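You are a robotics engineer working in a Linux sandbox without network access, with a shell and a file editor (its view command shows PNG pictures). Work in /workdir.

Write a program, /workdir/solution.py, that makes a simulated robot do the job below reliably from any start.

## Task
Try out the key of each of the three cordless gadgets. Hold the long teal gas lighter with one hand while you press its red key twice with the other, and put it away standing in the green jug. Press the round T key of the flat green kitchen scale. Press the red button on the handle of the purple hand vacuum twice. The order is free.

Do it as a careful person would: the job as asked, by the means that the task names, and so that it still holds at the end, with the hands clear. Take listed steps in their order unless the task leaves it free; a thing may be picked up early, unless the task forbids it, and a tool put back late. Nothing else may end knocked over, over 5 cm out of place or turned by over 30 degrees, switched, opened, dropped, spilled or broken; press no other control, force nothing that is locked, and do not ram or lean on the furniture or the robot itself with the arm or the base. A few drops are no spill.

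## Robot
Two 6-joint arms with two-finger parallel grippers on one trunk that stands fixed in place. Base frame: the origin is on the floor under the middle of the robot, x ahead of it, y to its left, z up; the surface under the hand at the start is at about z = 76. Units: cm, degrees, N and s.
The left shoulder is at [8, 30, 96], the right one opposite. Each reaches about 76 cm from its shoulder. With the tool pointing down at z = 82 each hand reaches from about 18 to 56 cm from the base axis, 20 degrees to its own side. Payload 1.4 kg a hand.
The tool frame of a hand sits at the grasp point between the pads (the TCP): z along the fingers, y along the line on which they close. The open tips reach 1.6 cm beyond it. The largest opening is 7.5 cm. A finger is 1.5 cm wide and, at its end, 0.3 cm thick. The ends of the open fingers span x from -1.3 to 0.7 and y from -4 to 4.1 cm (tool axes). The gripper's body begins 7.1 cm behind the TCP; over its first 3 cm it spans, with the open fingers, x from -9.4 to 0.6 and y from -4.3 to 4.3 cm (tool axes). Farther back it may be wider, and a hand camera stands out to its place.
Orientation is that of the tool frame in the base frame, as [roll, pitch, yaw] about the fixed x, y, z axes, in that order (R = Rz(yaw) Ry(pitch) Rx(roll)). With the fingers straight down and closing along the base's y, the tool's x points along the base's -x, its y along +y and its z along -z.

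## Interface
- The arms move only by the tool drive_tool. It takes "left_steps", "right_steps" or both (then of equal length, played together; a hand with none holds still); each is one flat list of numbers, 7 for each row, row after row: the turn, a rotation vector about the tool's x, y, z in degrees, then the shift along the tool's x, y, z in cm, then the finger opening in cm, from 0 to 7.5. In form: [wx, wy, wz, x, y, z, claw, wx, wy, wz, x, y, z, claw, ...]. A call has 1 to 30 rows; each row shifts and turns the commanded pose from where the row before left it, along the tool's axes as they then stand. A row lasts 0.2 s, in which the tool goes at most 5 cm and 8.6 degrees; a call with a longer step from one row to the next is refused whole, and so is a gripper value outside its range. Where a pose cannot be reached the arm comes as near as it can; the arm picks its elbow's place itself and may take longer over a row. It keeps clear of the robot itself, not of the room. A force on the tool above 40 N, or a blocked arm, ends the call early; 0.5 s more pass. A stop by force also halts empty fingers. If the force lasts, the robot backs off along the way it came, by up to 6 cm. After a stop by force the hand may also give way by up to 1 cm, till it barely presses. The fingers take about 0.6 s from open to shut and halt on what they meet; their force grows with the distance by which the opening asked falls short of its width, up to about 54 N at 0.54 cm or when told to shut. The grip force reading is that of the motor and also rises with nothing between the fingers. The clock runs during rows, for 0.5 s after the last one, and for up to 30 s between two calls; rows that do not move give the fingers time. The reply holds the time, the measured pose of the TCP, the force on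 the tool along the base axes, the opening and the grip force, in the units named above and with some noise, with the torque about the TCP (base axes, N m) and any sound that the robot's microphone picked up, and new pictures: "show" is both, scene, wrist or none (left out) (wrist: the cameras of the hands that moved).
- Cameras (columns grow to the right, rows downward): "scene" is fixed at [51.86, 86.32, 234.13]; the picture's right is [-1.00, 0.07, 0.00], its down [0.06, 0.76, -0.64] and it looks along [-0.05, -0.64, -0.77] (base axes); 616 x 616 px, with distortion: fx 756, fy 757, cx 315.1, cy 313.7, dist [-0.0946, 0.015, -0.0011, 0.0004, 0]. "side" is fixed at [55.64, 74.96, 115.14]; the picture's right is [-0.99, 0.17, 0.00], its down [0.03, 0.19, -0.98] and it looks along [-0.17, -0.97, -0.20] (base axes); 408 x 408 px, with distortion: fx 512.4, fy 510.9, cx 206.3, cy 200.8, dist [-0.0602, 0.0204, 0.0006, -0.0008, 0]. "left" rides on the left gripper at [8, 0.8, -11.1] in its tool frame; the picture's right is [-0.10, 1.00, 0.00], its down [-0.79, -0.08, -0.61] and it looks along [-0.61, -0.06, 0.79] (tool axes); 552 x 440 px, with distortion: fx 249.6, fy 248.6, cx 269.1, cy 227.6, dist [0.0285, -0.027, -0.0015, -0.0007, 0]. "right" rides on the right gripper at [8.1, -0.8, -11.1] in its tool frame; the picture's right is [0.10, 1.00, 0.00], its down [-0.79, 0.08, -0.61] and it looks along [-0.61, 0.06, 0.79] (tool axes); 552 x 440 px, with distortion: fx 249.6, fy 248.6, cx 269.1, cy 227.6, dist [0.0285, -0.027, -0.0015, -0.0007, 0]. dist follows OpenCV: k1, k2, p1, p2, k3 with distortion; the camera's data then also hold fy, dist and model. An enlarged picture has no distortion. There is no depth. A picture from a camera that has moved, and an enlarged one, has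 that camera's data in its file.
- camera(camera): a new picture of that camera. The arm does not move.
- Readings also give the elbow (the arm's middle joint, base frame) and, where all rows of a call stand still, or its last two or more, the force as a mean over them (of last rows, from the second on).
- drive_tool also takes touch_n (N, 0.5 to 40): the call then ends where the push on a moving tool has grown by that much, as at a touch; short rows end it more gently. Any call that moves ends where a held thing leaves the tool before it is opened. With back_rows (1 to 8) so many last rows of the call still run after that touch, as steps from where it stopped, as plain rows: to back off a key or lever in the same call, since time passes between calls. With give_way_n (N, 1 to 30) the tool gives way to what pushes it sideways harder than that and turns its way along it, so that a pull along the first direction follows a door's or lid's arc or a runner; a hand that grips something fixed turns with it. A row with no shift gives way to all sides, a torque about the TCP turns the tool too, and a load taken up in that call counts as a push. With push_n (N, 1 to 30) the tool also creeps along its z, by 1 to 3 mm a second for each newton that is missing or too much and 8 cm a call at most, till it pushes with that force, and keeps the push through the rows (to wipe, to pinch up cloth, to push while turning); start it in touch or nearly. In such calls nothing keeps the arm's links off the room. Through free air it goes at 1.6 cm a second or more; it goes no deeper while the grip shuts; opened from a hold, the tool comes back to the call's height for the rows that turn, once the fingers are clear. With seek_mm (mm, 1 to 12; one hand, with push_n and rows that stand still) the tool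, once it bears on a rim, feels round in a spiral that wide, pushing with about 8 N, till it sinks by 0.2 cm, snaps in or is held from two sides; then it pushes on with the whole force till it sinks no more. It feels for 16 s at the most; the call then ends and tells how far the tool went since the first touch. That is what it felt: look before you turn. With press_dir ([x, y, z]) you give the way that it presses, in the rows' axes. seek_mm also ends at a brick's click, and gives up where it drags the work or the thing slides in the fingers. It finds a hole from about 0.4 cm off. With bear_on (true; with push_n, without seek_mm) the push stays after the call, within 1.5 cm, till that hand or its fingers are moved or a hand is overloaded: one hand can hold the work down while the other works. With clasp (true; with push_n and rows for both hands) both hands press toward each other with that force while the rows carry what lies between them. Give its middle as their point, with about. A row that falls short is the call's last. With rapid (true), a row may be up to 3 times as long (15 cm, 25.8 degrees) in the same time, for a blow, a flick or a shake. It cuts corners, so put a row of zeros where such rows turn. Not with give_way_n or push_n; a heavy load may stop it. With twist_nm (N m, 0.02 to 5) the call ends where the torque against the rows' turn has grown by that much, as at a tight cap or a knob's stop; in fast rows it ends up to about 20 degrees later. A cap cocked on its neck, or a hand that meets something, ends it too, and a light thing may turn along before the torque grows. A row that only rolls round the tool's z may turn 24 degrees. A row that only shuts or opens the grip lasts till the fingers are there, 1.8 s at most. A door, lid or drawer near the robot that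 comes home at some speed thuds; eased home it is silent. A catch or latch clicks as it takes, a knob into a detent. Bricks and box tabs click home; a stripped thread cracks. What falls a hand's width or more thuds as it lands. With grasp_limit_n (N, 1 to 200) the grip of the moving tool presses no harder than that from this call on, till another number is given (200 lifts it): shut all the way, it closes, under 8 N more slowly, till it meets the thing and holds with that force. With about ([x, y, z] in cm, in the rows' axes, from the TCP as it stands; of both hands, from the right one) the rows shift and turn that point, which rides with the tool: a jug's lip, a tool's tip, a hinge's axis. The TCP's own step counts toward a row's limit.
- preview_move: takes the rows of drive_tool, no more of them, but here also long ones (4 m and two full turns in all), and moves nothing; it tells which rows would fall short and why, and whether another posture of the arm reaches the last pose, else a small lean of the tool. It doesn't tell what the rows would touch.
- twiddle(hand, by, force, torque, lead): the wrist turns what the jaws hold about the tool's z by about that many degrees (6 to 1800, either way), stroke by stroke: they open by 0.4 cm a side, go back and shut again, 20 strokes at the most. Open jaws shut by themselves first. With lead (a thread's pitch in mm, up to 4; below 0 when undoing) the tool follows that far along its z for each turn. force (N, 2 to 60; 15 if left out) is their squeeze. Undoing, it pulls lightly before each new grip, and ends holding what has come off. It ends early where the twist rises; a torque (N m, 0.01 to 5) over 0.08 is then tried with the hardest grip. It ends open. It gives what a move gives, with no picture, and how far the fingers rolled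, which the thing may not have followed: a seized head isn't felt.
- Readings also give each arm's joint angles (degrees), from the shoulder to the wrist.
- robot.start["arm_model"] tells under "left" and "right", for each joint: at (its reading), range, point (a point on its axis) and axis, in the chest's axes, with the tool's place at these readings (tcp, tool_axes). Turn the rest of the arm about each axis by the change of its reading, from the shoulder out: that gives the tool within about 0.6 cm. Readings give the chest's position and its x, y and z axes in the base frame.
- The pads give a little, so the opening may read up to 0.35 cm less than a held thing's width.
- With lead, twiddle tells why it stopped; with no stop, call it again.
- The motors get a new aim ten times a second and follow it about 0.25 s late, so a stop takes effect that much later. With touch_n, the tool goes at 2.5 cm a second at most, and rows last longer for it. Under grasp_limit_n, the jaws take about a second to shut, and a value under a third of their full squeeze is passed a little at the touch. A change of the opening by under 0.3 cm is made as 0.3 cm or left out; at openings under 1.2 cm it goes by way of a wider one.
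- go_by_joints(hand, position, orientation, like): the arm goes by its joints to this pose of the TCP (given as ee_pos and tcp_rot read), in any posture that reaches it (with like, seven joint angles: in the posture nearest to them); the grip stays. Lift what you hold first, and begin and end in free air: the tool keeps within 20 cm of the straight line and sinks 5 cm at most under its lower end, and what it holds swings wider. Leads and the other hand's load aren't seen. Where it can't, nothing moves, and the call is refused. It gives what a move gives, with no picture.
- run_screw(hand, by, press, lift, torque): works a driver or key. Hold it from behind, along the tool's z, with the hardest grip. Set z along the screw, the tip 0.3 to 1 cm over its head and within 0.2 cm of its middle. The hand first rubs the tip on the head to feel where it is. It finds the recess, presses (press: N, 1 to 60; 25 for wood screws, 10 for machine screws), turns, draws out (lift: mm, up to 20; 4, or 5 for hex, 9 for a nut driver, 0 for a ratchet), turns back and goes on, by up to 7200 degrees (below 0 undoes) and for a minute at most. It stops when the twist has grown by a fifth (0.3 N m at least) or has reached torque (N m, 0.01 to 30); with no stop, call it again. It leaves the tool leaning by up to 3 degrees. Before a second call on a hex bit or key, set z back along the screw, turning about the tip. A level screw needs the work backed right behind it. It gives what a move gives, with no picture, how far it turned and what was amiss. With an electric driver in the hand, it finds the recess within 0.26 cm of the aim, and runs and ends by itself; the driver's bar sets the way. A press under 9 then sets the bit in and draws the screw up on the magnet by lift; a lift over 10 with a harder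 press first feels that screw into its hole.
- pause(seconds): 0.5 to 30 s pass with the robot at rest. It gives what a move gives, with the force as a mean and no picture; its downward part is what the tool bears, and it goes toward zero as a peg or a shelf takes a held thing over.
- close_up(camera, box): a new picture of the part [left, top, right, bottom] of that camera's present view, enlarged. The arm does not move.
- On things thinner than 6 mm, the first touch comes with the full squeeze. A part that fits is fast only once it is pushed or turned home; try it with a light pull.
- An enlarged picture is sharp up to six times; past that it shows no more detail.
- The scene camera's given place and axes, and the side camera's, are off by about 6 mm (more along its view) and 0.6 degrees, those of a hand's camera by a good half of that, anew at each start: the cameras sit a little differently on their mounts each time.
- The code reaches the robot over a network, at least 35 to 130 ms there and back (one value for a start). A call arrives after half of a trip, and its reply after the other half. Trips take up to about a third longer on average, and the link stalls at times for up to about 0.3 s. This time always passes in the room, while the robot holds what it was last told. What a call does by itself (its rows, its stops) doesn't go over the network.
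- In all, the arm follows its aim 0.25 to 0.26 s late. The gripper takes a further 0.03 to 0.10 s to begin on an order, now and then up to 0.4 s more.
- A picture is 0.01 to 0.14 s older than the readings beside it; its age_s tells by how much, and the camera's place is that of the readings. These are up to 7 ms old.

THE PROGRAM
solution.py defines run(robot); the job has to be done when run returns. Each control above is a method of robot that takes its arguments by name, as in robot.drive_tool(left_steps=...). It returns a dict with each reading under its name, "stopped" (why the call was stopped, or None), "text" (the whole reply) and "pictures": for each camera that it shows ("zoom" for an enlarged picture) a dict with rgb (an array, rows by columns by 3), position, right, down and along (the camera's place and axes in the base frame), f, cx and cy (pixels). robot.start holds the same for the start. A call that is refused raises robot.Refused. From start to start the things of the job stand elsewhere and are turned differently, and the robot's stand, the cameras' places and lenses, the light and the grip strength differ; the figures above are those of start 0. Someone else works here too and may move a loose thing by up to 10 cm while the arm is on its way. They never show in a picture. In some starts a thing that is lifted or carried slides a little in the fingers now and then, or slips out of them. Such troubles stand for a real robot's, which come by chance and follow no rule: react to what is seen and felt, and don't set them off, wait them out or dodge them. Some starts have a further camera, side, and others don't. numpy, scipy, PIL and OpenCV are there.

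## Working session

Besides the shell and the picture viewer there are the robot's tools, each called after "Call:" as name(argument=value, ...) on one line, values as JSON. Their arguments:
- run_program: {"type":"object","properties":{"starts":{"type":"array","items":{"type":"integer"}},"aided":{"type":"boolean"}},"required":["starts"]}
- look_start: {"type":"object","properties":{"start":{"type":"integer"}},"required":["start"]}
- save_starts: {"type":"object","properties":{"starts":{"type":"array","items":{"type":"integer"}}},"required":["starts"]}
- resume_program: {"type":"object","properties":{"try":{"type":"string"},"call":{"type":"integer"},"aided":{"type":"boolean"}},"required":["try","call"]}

Start 0 reads:
time: 0.0
left_ee_pos: [39.69, 29.71, 88.47]
left_tcp_rot: [-179.6, 0.0, 179.4]
left_contact_force: [-0.5, 0.4, 0.2]
left_wrist_torque: [-0.02, -0.02, -0.02]
left_finger_gap: 7.49
left_finger_force: 0.1
left_joint angles: [0.3, 26.8, 0.0, 93.3, 60.0, 89.6, -0.2]
left_elbow: [19.91, 29.9, 119.6]
right_ee_pos: [39.72, -29.96, 88.33]
right_tcp_rot: [179.6, 0.1, -179.9]
right_contact_force: [0.7, -1.1, -0.1]
right_wrist_torque: [0.01, -0.02, -0.01]
right_finger_gap: 7.49
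right_finger_force: 0.0
right_joint angles: [-0.1, 26.8, 0.0, 93.5, 59.6, 89.6, -0.2]
right_elbow: [19.89, -29.99, 119.6]
chest position: [0.01, 0.02, 96.01]
chest axes: [[1.0, 0.0, 0.0], [0.0, 1.0, 0.0], [0.0, 0.0, 1.0]]
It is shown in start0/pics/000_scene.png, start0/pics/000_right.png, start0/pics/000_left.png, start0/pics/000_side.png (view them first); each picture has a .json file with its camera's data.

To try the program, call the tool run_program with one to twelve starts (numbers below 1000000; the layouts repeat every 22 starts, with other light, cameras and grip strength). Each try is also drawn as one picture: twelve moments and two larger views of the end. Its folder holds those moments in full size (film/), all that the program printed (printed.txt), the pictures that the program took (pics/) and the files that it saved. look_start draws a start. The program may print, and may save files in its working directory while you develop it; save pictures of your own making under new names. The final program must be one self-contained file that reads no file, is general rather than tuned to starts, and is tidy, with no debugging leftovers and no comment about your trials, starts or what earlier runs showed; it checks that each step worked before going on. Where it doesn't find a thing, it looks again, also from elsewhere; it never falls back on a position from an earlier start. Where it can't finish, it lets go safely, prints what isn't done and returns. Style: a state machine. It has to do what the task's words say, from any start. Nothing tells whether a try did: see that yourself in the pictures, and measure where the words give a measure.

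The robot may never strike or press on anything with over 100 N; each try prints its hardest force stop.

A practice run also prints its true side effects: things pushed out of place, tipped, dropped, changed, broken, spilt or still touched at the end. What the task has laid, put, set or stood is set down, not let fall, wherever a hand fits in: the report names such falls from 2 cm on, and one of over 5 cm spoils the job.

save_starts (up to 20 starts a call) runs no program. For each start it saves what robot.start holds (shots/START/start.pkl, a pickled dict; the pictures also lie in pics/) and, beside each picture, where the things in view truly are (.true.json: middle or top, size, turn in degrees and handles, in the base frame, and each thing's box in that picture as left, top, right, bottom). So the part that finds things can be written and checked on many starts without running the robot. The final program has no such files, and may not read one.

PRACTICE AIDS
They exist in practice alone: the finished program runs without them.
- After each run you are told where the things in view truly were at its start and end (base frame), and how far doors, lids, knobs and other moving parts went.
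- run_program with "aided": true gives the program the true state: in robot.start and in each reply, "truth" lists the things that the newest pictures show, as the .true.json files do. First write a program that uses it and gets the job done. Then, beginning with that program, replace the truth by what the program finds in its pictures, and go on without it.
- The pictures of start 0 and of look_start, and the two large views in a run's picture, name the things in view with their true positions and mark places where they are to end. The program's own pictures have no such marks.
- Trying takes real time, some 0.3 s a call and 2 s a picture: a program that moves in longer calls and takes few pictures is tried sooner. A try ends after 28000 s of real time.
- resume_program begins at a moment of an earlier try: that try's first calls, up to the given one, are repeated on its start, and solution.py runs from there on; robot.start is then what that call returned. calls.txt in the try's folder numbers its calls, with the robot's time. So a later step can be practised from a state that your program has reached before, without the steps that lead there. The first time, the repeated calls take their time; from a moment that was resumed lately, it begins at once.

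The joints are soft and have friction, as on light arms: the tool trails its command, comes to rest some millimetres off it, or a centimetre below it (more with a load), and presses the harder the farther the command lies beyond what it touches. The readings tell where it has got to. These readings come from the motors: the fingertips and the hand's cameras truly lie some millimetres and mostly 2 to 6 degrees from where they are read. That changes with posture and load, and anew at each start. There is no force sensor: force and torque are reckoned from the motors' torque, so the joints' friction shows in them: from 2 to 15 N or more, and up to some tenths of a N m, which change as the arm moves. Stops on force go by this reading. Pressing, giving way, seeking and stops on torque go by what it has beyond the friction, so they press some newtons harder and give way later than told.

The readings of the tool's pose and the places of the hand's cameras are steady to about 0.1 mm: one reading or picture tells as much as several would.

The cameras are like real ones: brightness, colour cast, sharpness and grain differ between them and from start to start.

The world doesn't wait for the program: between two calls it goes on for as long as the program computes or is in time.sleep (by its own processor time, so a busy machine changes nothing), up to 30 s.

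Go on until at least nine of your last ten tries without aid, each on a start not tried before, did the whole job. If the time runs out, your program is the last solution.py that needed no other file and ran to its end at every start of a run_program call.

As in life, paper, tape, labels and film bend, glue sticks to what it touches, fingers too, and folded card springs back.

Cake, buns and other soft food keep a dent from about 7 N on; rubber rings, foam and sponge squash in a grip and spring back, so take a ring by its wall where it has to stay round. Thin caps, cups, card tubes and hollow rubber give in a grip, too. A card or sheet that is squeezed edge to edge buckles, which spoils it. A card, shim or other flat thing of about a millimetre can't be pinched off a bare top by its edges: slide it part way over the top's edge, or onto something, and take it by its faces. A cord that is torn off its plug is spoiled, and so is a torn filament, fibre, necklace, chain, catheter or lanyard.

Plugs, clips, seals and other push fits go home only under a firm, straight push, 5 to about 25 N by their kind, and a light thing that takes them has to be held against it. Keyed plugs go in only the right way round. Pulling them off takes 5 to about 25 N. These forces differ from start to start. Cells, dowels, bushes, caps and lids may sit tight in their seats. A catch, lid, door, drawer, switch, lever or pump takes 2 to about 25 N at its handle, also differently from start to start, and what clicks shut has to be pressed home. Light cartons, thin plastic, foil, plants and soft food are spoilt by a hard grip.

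```bash
cd /workdir; ls -laR . | head -50; nproc; free -g; python3 -c "import sys, numpy, scipy, cv2, PIL; print(sys.version, numpy.__version__, scipy.__version__, cv2.__version__)"; pip list 2>/dev/null | head -50
```

```text
.:
total 16
drwxr-xr-x  4 agent agent 4096 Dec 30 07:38 .
drwxr-xr-x 22 root  root  4096 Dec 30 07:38 ..
drwxr-xr-x  2 agent agent 4096 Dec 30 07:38 pics
drwxr-xr-x  3 agent agent 4096 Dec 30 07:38 start0

./pics:
total 8
drwxr-xr-x 2 agent agent 4096 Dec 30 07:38 .
drwxr-xr-x 4 agent agent 4096 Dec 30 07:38 ..

./start0:
total 12
drwxr-xr-x 3 agent agent 4096 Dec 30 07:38 .
drwxr-xr-x 4 agent agent 4096 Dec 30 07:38 ..
drwxr-xr-x 2 agent agent 4096 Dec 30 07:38 pics

./start0/pics:
total 1448
drwxr-xr-x 2 agent agent   4096 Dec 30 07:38 .
drwxr-xr-x 3 agent agent   4096 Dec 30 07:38 ..
-rw-r--r-- 1 agent agent    276 Jan  1  1970 000_left.json
-rw-r--r-- 1 agent agent 345025 Jan  1  1970 000_left.png
-rw-r--r-- 1 agent agent    273 Jan  1  1970 000_right.json
-rw-r--r-- 1 agent agent 312329 Jan  1  1970 000_right.png
-rw-r--r-- 1 agent agent    274 Jan  1  1970 000_scene.json
-rw-r--r-- 1 agent agent 562987 Jan  1  1970 000_scene.png
-rw-r--r-- 1 agent agent    275 Jan  1  1970 000_side.json
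-rw-r--r-- 1 agent agent 226208 Jan  1  1970 000_side.png
2
               total        used        free      shared  buff/cache   available
Mem:               3           0           3           0           0           3
Swap:              0           0           0
3.13.15 (main, Aug  5 2026, 12:25:43) [GCC 15.3.0] 2.3.5 1.16.1 4.12.0
```

View /workdir/start0/pics/000_scene.png

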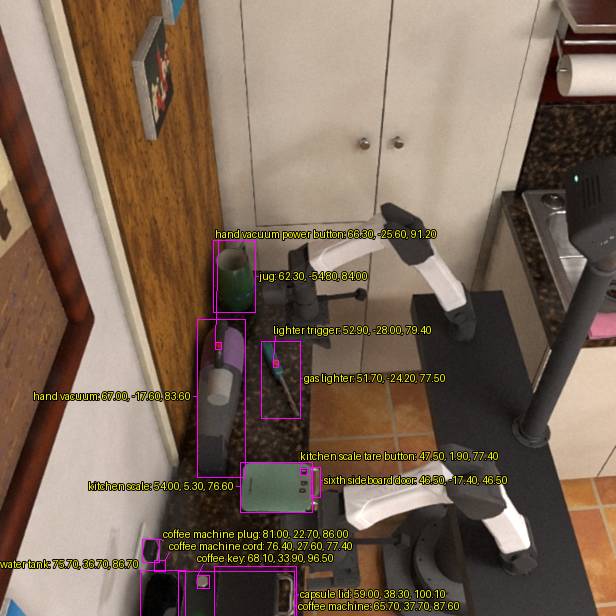

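View /workdir/start0/pics/000_right.png

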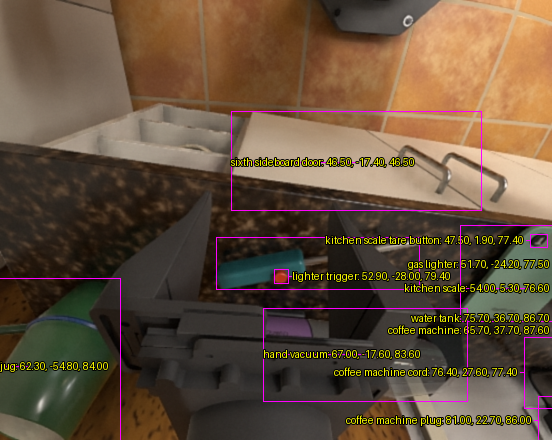

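View /workdir/start0/pics/000_left.png

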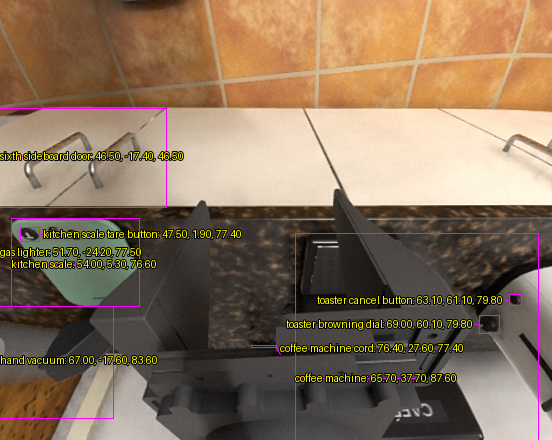

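View /workdir/start0/pics/000_side.png

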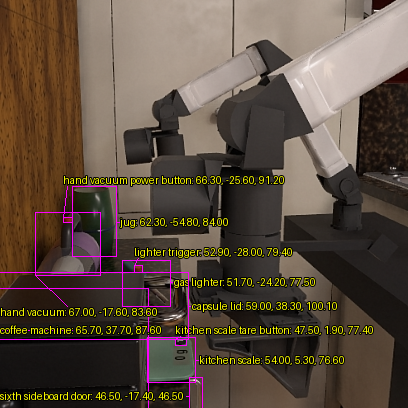

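Call:
save_starts(starts=[0,1,2,3,4,5,6,7,8,9,10,11,12,13,14,15,16,17,18,19])

```text
shots/0: start.pkl, pics/000_scene.true.json, pics/000_right.true.json, pics/000_left.true.json, pics/000_side.true.json
shots/1: start.pkl, pics/000_scene.true.json, pics/000_right.true.json, pics/000_left.true.json, pics/000_side.true.json
shots/2: start.pkl, pics/000_scene.true.json, pics/000_right.true.json, pics/000_left.true.json, pics/000_side.true.json
shots/3: start.pkl, pics/000_scene.true.json, pics/000_right.true.json, pics/000_left.true.json, pics/000_side.true.json
shots/4: start.pkl, pics/000_scene.true.json, pics/000_right.true.json, pics/000_left.true.json, pics/000_side.true.json
shots/5: start.pkl, pics/000_scene.true.json, pics/000_right.true.json, pics/000_left.true.json, pics/000_side.true.json
shots/6: start.pkl, pics/000_scene.true.json, pics/000_right.true.json, pics/000_left.true.json, pics/000_side.true.json
shots/7: start.pkl, pics/000_scene.true.json, pics/000_right.true.json, pics/000_left.true.json, pics/000_side.true.json
shots/8: start.pkl, pics/000_scene.true.json, pics/000_right.true.json, pics/000_left.true.json, pics/000_side.true.json
shots/9: start.pkl, pics/000_scene.true.json, pics/000_right.true.json, pics/000_left.true.json, pics/000_side.true.json
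shots/10: start.pkl, pics/000_scene.true.json, pics/000_right.true.json, pics/000_left.true.json, pics/000_side.true.json
shots/11: start.pkl, pics/000_scene.true.json, pics/000_right.true.json, pics/000_left.true.json, pics/000_side.true.json
shots/12: start.pkl, pics/000_scene.true.json, pics/000_right.true.json, pics/000_left.true.json, pics/000_side.true.json
shots/13: start.pkl, pics/000_scene.true.json, pics/000_right.true.json, pics/000_left.true.json, pics/000_side.true.json
shots/14: start.pkl, pics/000_scene.true.json, pics/000_right.true.json, pics/000_left.true.json, pics/000_side.true.json
shots/15: start.pkl, pics/000_scene.true.json, pics/000_right.true.json, pics/000_left.true.json, pics/000_side.true.json
shots/16: start.pkl, pics/000_scene.true.json, pics/000_right.true.json, pics/000_left.true.json, pics/000_side.true.json
shots/17: start.pkl, pics/000_scene.true.json, pics/000_right.true.json, pics/000_left.true.json, pics/000_side.true.json
shots/18: start.pkl, pics/000_scene.true.json, pics/000_right.true.json, pics/000_left.true.json, pics/000_side.true.json
shots/19: start.pkl, pics/000_scene.true.json, pics/000_right.true.json, pics/000_left.true.json, pics/000_side.true.json
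```

```bash
cd /workdir; cat start0/pics/*.json; ls -R shots | head -40
```

```text
{"position": [31.66, 30.74, 99.53], "right": [0.1077, 0.9942, -0.0047], "down": [0.7867, -0.0824, 0.6119], "along": [0.6079, -0.0697, -0.7909], "f": 249.6, "cx": 269.1, "cy": 227.6, "fy": 248.6, "dist": [0.0285, -0.027, -0.0015, -0.0007, 0], "model": "radial", "age_s": 0.044}{"position": [31.7, -30.8, 99.44], "right": [-0.0985, 0.9951, 0.0089], "down": [0.7856, 0.0723, 0.6145], "along": [0.6108, 0.0676, -0.7888], "f": 249.6, "cx": 269.1, "cy": 227.6, "fy": 248.6, "dist": [0.0285, -0.027, -0.0015, -0.0007, 0], "model": "radial", "age_s": 0.036}{"position": [51.86, 86.32, 234.13], "right": [-0.9973, 0.0738, 0.0], "down": [0.0566, 0.7642, -0.6425], "along": [-0.0474, -0.6407, -0.7663], "f": 756.0, "cx": 315.1, "cy": 313.7, "fy": 757.0, "dist": [-0.0946, 0.015, -0.0011, 0.0004, 0], "model": "radial", "age_s": 0.047}{"position": [55.64, 74.96, 115.14], "right": [-0.9857, 0.1688, 0.0], "down": [0.0331, 0.1936, -0.9805], "along": [-0.1655, -0.9665, -0.1964], "f": 512.4, "cx": 206.3, "cy": 200.8, "fy": 510.9, "dist": [-0.0602, 0.0204, 0.0006, -0.0008, 0], "model": "radial", "age_s": 0.039}shots:
0
1
10
11
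12
13
14
15
16
17
18
19
2
3
4
5
6
7
8
9

shots/0:
pics
start.pkl

shots/0/pics:
000_left.json
000_left.png
000_left.true.json
000_right.json
000_right.png
000_right.true.json
000_scene.json
000_scene.png
000_scene.true.json
000_side.json
000_side.png
000_side.true.json
```

Call:
save_starts(starts=[20,21,22,23,24,25,26,27,28,29,30,31,32,33,34,35,36,37,38,39])

```text
shots/20: start.pkl, pics/000_scene.true.json, pics/000_right.true.json, pics/000_left.true.json, pics/000_side.true.json
shots/21: start.pkl, pics/000_scene.true.json, pics/000_right.true.json, pics/000_left.true.json, pics/000_side.true.json
shots/22: start.pkl, pics/000_scene.true.json, pics/000_right.true.json, pics/000_left.true.json, pics/000_side.true.json
shots/23: start.pkl, pics/000_scene.true.json, pics/000_right.true.json, pics/000_left.true.json, pics/000_side.true.json
shots/24: start.pkl, pics/000_scene.true.json, pics/000_right.true.json, pics/000_left.true.json, pics/000_side.true.json
shots/25: start.pkl, pics/000_scene.true.json, pics/000_right.true.json, pics/000_left.true.json, pics/000_side.true.json
shots/26: start.pkl, pics/000_scene.true.json, pics/000_right.true.json, pics/000_left.true.json, pics/000_side.true.json
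shots/27: start.pkl, pics/000_scene.true.json, pics/000_right.true.json, pics/000_left.true.json, pics/000_side.true.json
shots/28: start.pkl, pics/000_scene.true.json, pics/000_right.true.json, pics/000_left.true.json, pics/000_side.true.json
shots/29: start.pkl, pics/000_scene.true.json, pics/000_right.true.json, pics/000_left.true.json, pics/000_side.true.json
shots/30: start.pkl, pics/000_scene.true.json, pics/000_right.true.json, pics/000_left.true.json, pics/000_side.true.json
shots/31: start.pkl, pics/000_scene.true.json, pics/000_right.true.json, pics/000_left.true.json, pics/000_side.true.json
shots/32: start.pkl, pics/000_scene.true.json, pics/000_right.true.json, pics/000_left.true.json, pics/000_side.true.json
shots/33: start.pkl, pics/000_scene.true.json, pics/000_right.true.json, pics/000_left.true.json, pics/000_side.true.json
shots/34: start.pkl, pics/000_scene.true.json, pics/000_right.true.json, pics/000_left.true.json, pics/000_side.true.json
shots/35: start.pkl, pics/000_scene.true.json, pics/000_right.true.json, pics/000_left.true.json, pics/000_side.true.json
shots/36: start.pkl, pics/000_scene.true.json, pics/000_right.true.json, pics/000_left.true.json, pics/000_side.true.json
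shots/37: start.pkl, pics/000_scene.true.json, pics/000_right.true.json, pics/000_left.true.json, pics/000_side.true.json
shots/38: start.pkl, pics/000_scene.true.json, pics/000_right.true.json, pics/000_left.true.json, pics/000_side.true.json
shots/39: start.pkl, pics/000_scene.true.json, pics/000_right.true.json, pics/000_left.true.json, pics/000_side.true.json
```

```bash
cd /workdir; cat shots/0/pics/000_scene.true.json; echo; python3 -c "
import pickle
s=pickle.load(open('shots/0/start.pkl','rb'))
for k,v in s.items():
    if k=='pictures':
        for c,p in v.items(): print(c,{a:(b if a!='rgb' else b.shape) for a,b in p.items()})
    else: print(k,':',v)
"
```

```text
{"time_s": 0.0, "things": [{"name": "gas lighter", "centre": [51.7, -24.2, 77.5], "size": [24.0, 2.4, 3.0], "yaw": 107.0, "tilt": 0, "foot_top_z": [76.0, 79.0], "box": [261, 341, 300, 418]}, {"name": "lighter trigger", "centre": [52.9, -28.0, 79.4], "moves": "slides", "axis": [0.0, 0.0, -1.0], "now": -0.0, "shut_open": [0.0, 0.4], "box": [273, 360, 278, 367]}, {"name": "jug", "centre": [62.3, -54.8, 84.0], "size": [15.3, 10.5, 16.0], "yaw": 72.0, "tilt": 0, "foot_top_z": [76.0, 92.0], "box": [213, 240, 255, 312]}, {"name": "kitchen scale tare button", "centre": [47.5, 1.9, 77.4], "handles": [[47.5, 1.9, 77.5]], "moves": "slides", "axis": [0.0, 0.0, -1.0], "now": -0.0, "shut_open": [0.0, 0.2], "box": [300, 468, 307, 475]}, {"name": "hand vacuum power button", "centre": [66.3, -25.6, 91.2], "handles": [[66.3, -25.6, 91.4]], "moves": "slides", "axis": [0.0, -0.02, -1.0], "now": -0.0, "shut_open": [0.0, 0.2], "box": [215, 342, 221, 349]}, {"name": "capsule lid", "centre": [59.0, 38.3, 100.1], "handles": [[51.7, 39.0, 100.1]], "moves": "turns", "axis": [0.09, 1.0, 0.0], "pivot": [64.9, 37.7, 100.0], "now":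 -0.0, "shut_open": [0.0, 100.0], "box": [214, 566, 296, 624]}, {"name": "coffee machine", "centre": [65.7, 37.7, 87.6], "size": [12.0, 27.5, 23.3], "yaw": -95.0, "tilt": 0, "foot_top_z": [76.0, 99.3], "box": [178, 571, 294, 635]}, {"name": "hand vacuum", "centre": [67.0, -17.6, 83.6], "size": [38.1, 10.4, 15.4], "yaw": -95.0, "tilt": 1, "foot_top_z": [75.6, 91.6], "handles": [[65.9, -29.9, 89.8]], "box": [197, 319, 245, 477]}, {"name": "coffee key", "centre": [68.1, 33.9, 96.5], "moves": "slides", "axis": [0.0, 0.0, -1.0], "now": -0.0, "shut_open": [0.0, 0.4], "box": [197, 575, 209, 588]}, {"name": "kitchen scale", "centre": [54.0, 5.3, 76.6], "size": [12.2, 15.8, 1.3], "yaw": -95.0, "tilt": 0, "foot_top_z": [76.0, 77.3], "box": [240, 462, 312, 512]}, {"name": "water tank", "centre": [75.7, 36.7, 86.7], "size": [10.6, 6.6, 19.0], "yaw": -95.0, "tilt": 0, "foot_top_z": [77.2, 96.2], "box": [140, 570, 185, 634]}, {"name": "coffee machine cord", "centre": [76.4, 27.6, 77.4], "corners": [[79.4, 22.4, 78.3], [80.1, 23.2, 81.7], [68.8, 31.3, 78.0], [68.8, 30.7, 77.7]], "top_z": 83.0, "box": [154, 560, 165, 571]}, {"name": "toaster cancel button", "centre": [63.1, 61.1, 79.8], "handles": [[63.1, 60.9, 79.8]], "moves": "slides", "axis": [0.09, 1.0, 0.0], "now": -0.0, "shut_open": [0.0, 0.2]}, {"name": "coffee machine plug", "centre": [81.0, 22.7, 86.0], "size": [3.6, 4.0, 4.3], "yaw": -98.0, "tilt": 90, "foot_top_z": [84.0, 88.0], "box": [142, 539, 159, 562]}, {"name": "toaster browning dial", "centre": [69.0, 60.1, 79.8], "handles": [[69.0, 60.0, 79.8]], "moves": "turns", "axis": [0.09, 1.0, 0.0], "pivot": [69.1, 60.7, 79.8], "now": 100.0, "shut_open": [0.0, 250.0]}, {"name": "sixth sideboard door", "centre": [46.5, -17.4, 46.5], "handles": [[43.7, -4.2, 59.8]], "moves": "turns",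 "axis": [0.0, 0.0, 1.0], "pivot": [44.0, -34.5, 0.0], "now": 0.0, "shut_open": [0.0, 95.0], "box": [310, 467, 320, 497]}]}
stopped : None
text : time: 0.0
left_ee_pos: [39.69, 29.71, 88.47]
left_tcp_rot: [-179.6, 0.0, 179.4]
left_contact_force: [-0.5, 0.4, 0.2]
left_wrist_torque: [-0.02, -0.02, -0.02]
left_finger_gap: 7.49
left_finger_force: 0.1
left_joint angles: [0.3, 26.8, 0.0, 93.3, 60.0, 89.6, -0.2]
left_elbow: [19.91, 29.9, 119.6]
right_ee_pos: [39.72, -29.96, 88.33]
right_tcp_rot: [179.6, 0.1, -179.9]
right_contact_force: [0.7, -1.1, -0.1]
right_wrist_torque: [0.01, -0.02, -0.01]
right_finger_gap: 7.49
right_finger_force: 0.0
right_joint angles: [-0.1, 26.8, 0.0, 93.5, 59.6, 89.6, -0.2]
right_elbow: [19.89, -29.99, 119.6]
chest position: [0.01, 0.02, 96.01]
chest axes: [[1.0, 0.0, 0.0], [0.0, 1.0, 0.0], [0.0, 0.0, 1.0]]
time : 0.0
left_ee_pos : [39.69, 29.71, 88.47]
left_tcp_rot : [-179.6, 0.0, 179.4]
left_contact_force : [-0.5, 0.4, 0.2]
left_wrist_torque : [-0.02, -0.02, -0.02]
left_finger_gap : 7.49
left_finger_force : 0.1
left_joint angles : [0.3, 26.8, 0.0, 93.3, 60.0, 89.6, -0.2]
left_elbow : [19.91, 29.9, 119.6]
right_ee_pos : [39.72, -29.96, 88.33]
right_tcp_rot : [179.6, 0.1, -179.9]
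right_contact_force : [0.7, -1.1, -0.1]
right_wrist_torque : [0.01, -0.02, -0.01]
right_finger_gap : 7.49
right_finger_force : 0.0
right_joint angles : [-0.1, 26.8, 0.0, 93.5, 59.6, 89.6, -0.2]
right_elbow : [19.89, -29.99, 119.6]
chest position : [0.01, 0.02, 96.01]
chest axes : [[1.0, 0.0, 0.0], [0.0, 1.0, 0.0], [0.0, 0.0, 1.0]]
scene {'position': array([ 51.86,  86.32, 234.13]), 'right': array([-0.9973,  0.0738,  0.    ]), 'down': array([ 0.0566,  0.7642, -0.6425]), 'along': array([-0.0474, -0.6407, -0.7663]), 'f': 756.0, 'cx': 315.1, 'cy': 313.7, 'fy': 757.0, 'dist': array([-0.0946,  0.015 , -0.0011,  0.0004,  0.    ]), 'model': 'radial', 'age_s': 0.047, 'rgb': (616, 616, 3)}
right {'position': array([ 31.7 , -30.8 ,  99.44]), 'right': array([-0.0985,  0.9951,  0.0089]), 'down': array([0.7856, 0.0723, 0.6145]), 'along': array([ 0.6108,  0.0676, -0.7888]), 'f': 249.6, 'cx': 269.1, 'cy': 227.6, 'fy': 248.6, 'dist': array([ 0.0285, -0.027 , -0.0015, -0.0007,  0.    ]), 'model': 'radial', 'age_s': 0.036, 'rgb': (440, 552, 3)}
left {'position': array([31.66, 30.74, 99.53]), 'right': array([ 0.1077,  0.9942, -0.0047]), 'down': array([ 0.7867, -0.0824,  0.6119]), 'along': array([ 0.6079, -0.0697, -0.7909]), 'f': 249.6, 'cx': 269.1, 'cy': 227.6, 'fy': 248.6, 'dist': array([ 0.0285, -0.027 , -0.0015, -0.0007,  0.    ]), 'model': 'radial', 'age_s': 0.044, 'rgb': (440, 552, 3)}
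side {'position': array([ 55.64,  74.96, 115.14]), 'right': array([-0.9857,  0.1688,  0.    ]), 'down': array([ 0.0331,  0.1936, -0.9805]), 'along': array([-0.1655, -0.9665, -0.1964]), 'f': 512.4, 'cx': 206.3, 'cy': 200.8, 'fy': 510.9, 'dist': array([-0.0602,  0.0204,  0.0006, -0.0008,  0.    ]), 'model': 'radial', 'age_s': 0.039, 'rgb': (408, 408, 3)}
arm_model : {'left': {'at': [0.32, 26.77, 0.0, 93.3, 59.97, 89.61, -0.25], 'range': [[-148.0, 173.0], [-88.0, 118.0], [0.0, 0.0], [2.0, 175.0], [-88.0, 88.0], [2.0, 178.0], [-118.0, 118.0]], 'point': [[6.0, 30.0, -4.09], [8.0, 29.99, 0.0], [8.0, 29.99, 0.0], [19.89, 29.92, 23.57], [44.1, 29.79, 16.49], [48.04, 29.77, 9.08], [44.09, 29.77, 5.56]], 'axis': [[0.0, 0.0, -1.0], [0.0055, 1.0, 0.0], [0.0, 0.0, 0.0], [0.0055, 1.0, 0.0], [0.0055, 1.0, 0.0], [1.0, -0.0055, -0.0007], [0.0007, 0.0069, 1.0]], 'slides': [False, False, False, False, False, False, False], 'tcp': [39.68, 29.72, -7.54], 'tool_axes': [[-1.0, 0.0098, 0.0007], [0.0098, 0.9999, -0.0069], [-0.0007, -0.0069, -1.0]]}, 'right': {'at': [-0.12, 26.81, 0.0, 93.51, 59.56, 89.59, -0.2], 'range': [[-148.0, 173.0], [-88.0, 118.0], [0.0, 0.0], [2.0, 175.0], [-88.0, 88.0], [2.0, 178.0], [-118.0, 118.0]], 'point': [[6.0, -30.0, -4.09], [8.0, -30.0, 0.0], [8.0, -30.0, 0.0], [19.91, -30.03, 23.56], [44.09, -30.07, 16.37], [48.05, -30.08, 8.98], [44.11, -30.05, 5.44]], 'axis': [[0.0, 0.0, 1.0], [0.002, 1.0, 0.0], [0.0, 0.0, 0.0], [0.002, 1.0, 0.0], [0.002, 1.0, 0.0], [-1.0, 0.002, -0.0021], [0.0021, 0.0072, -1.0]], 'slides': [False, False, False, False, False, False, False], 'tcp': [39.74, -29.96, -7.67], 'tool_axes': [[-1.0, -0.0016, -0.0021], [-0.0016, 1.0, 0.0072], [0.0021, 0.0072, -1.0]]}}
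```

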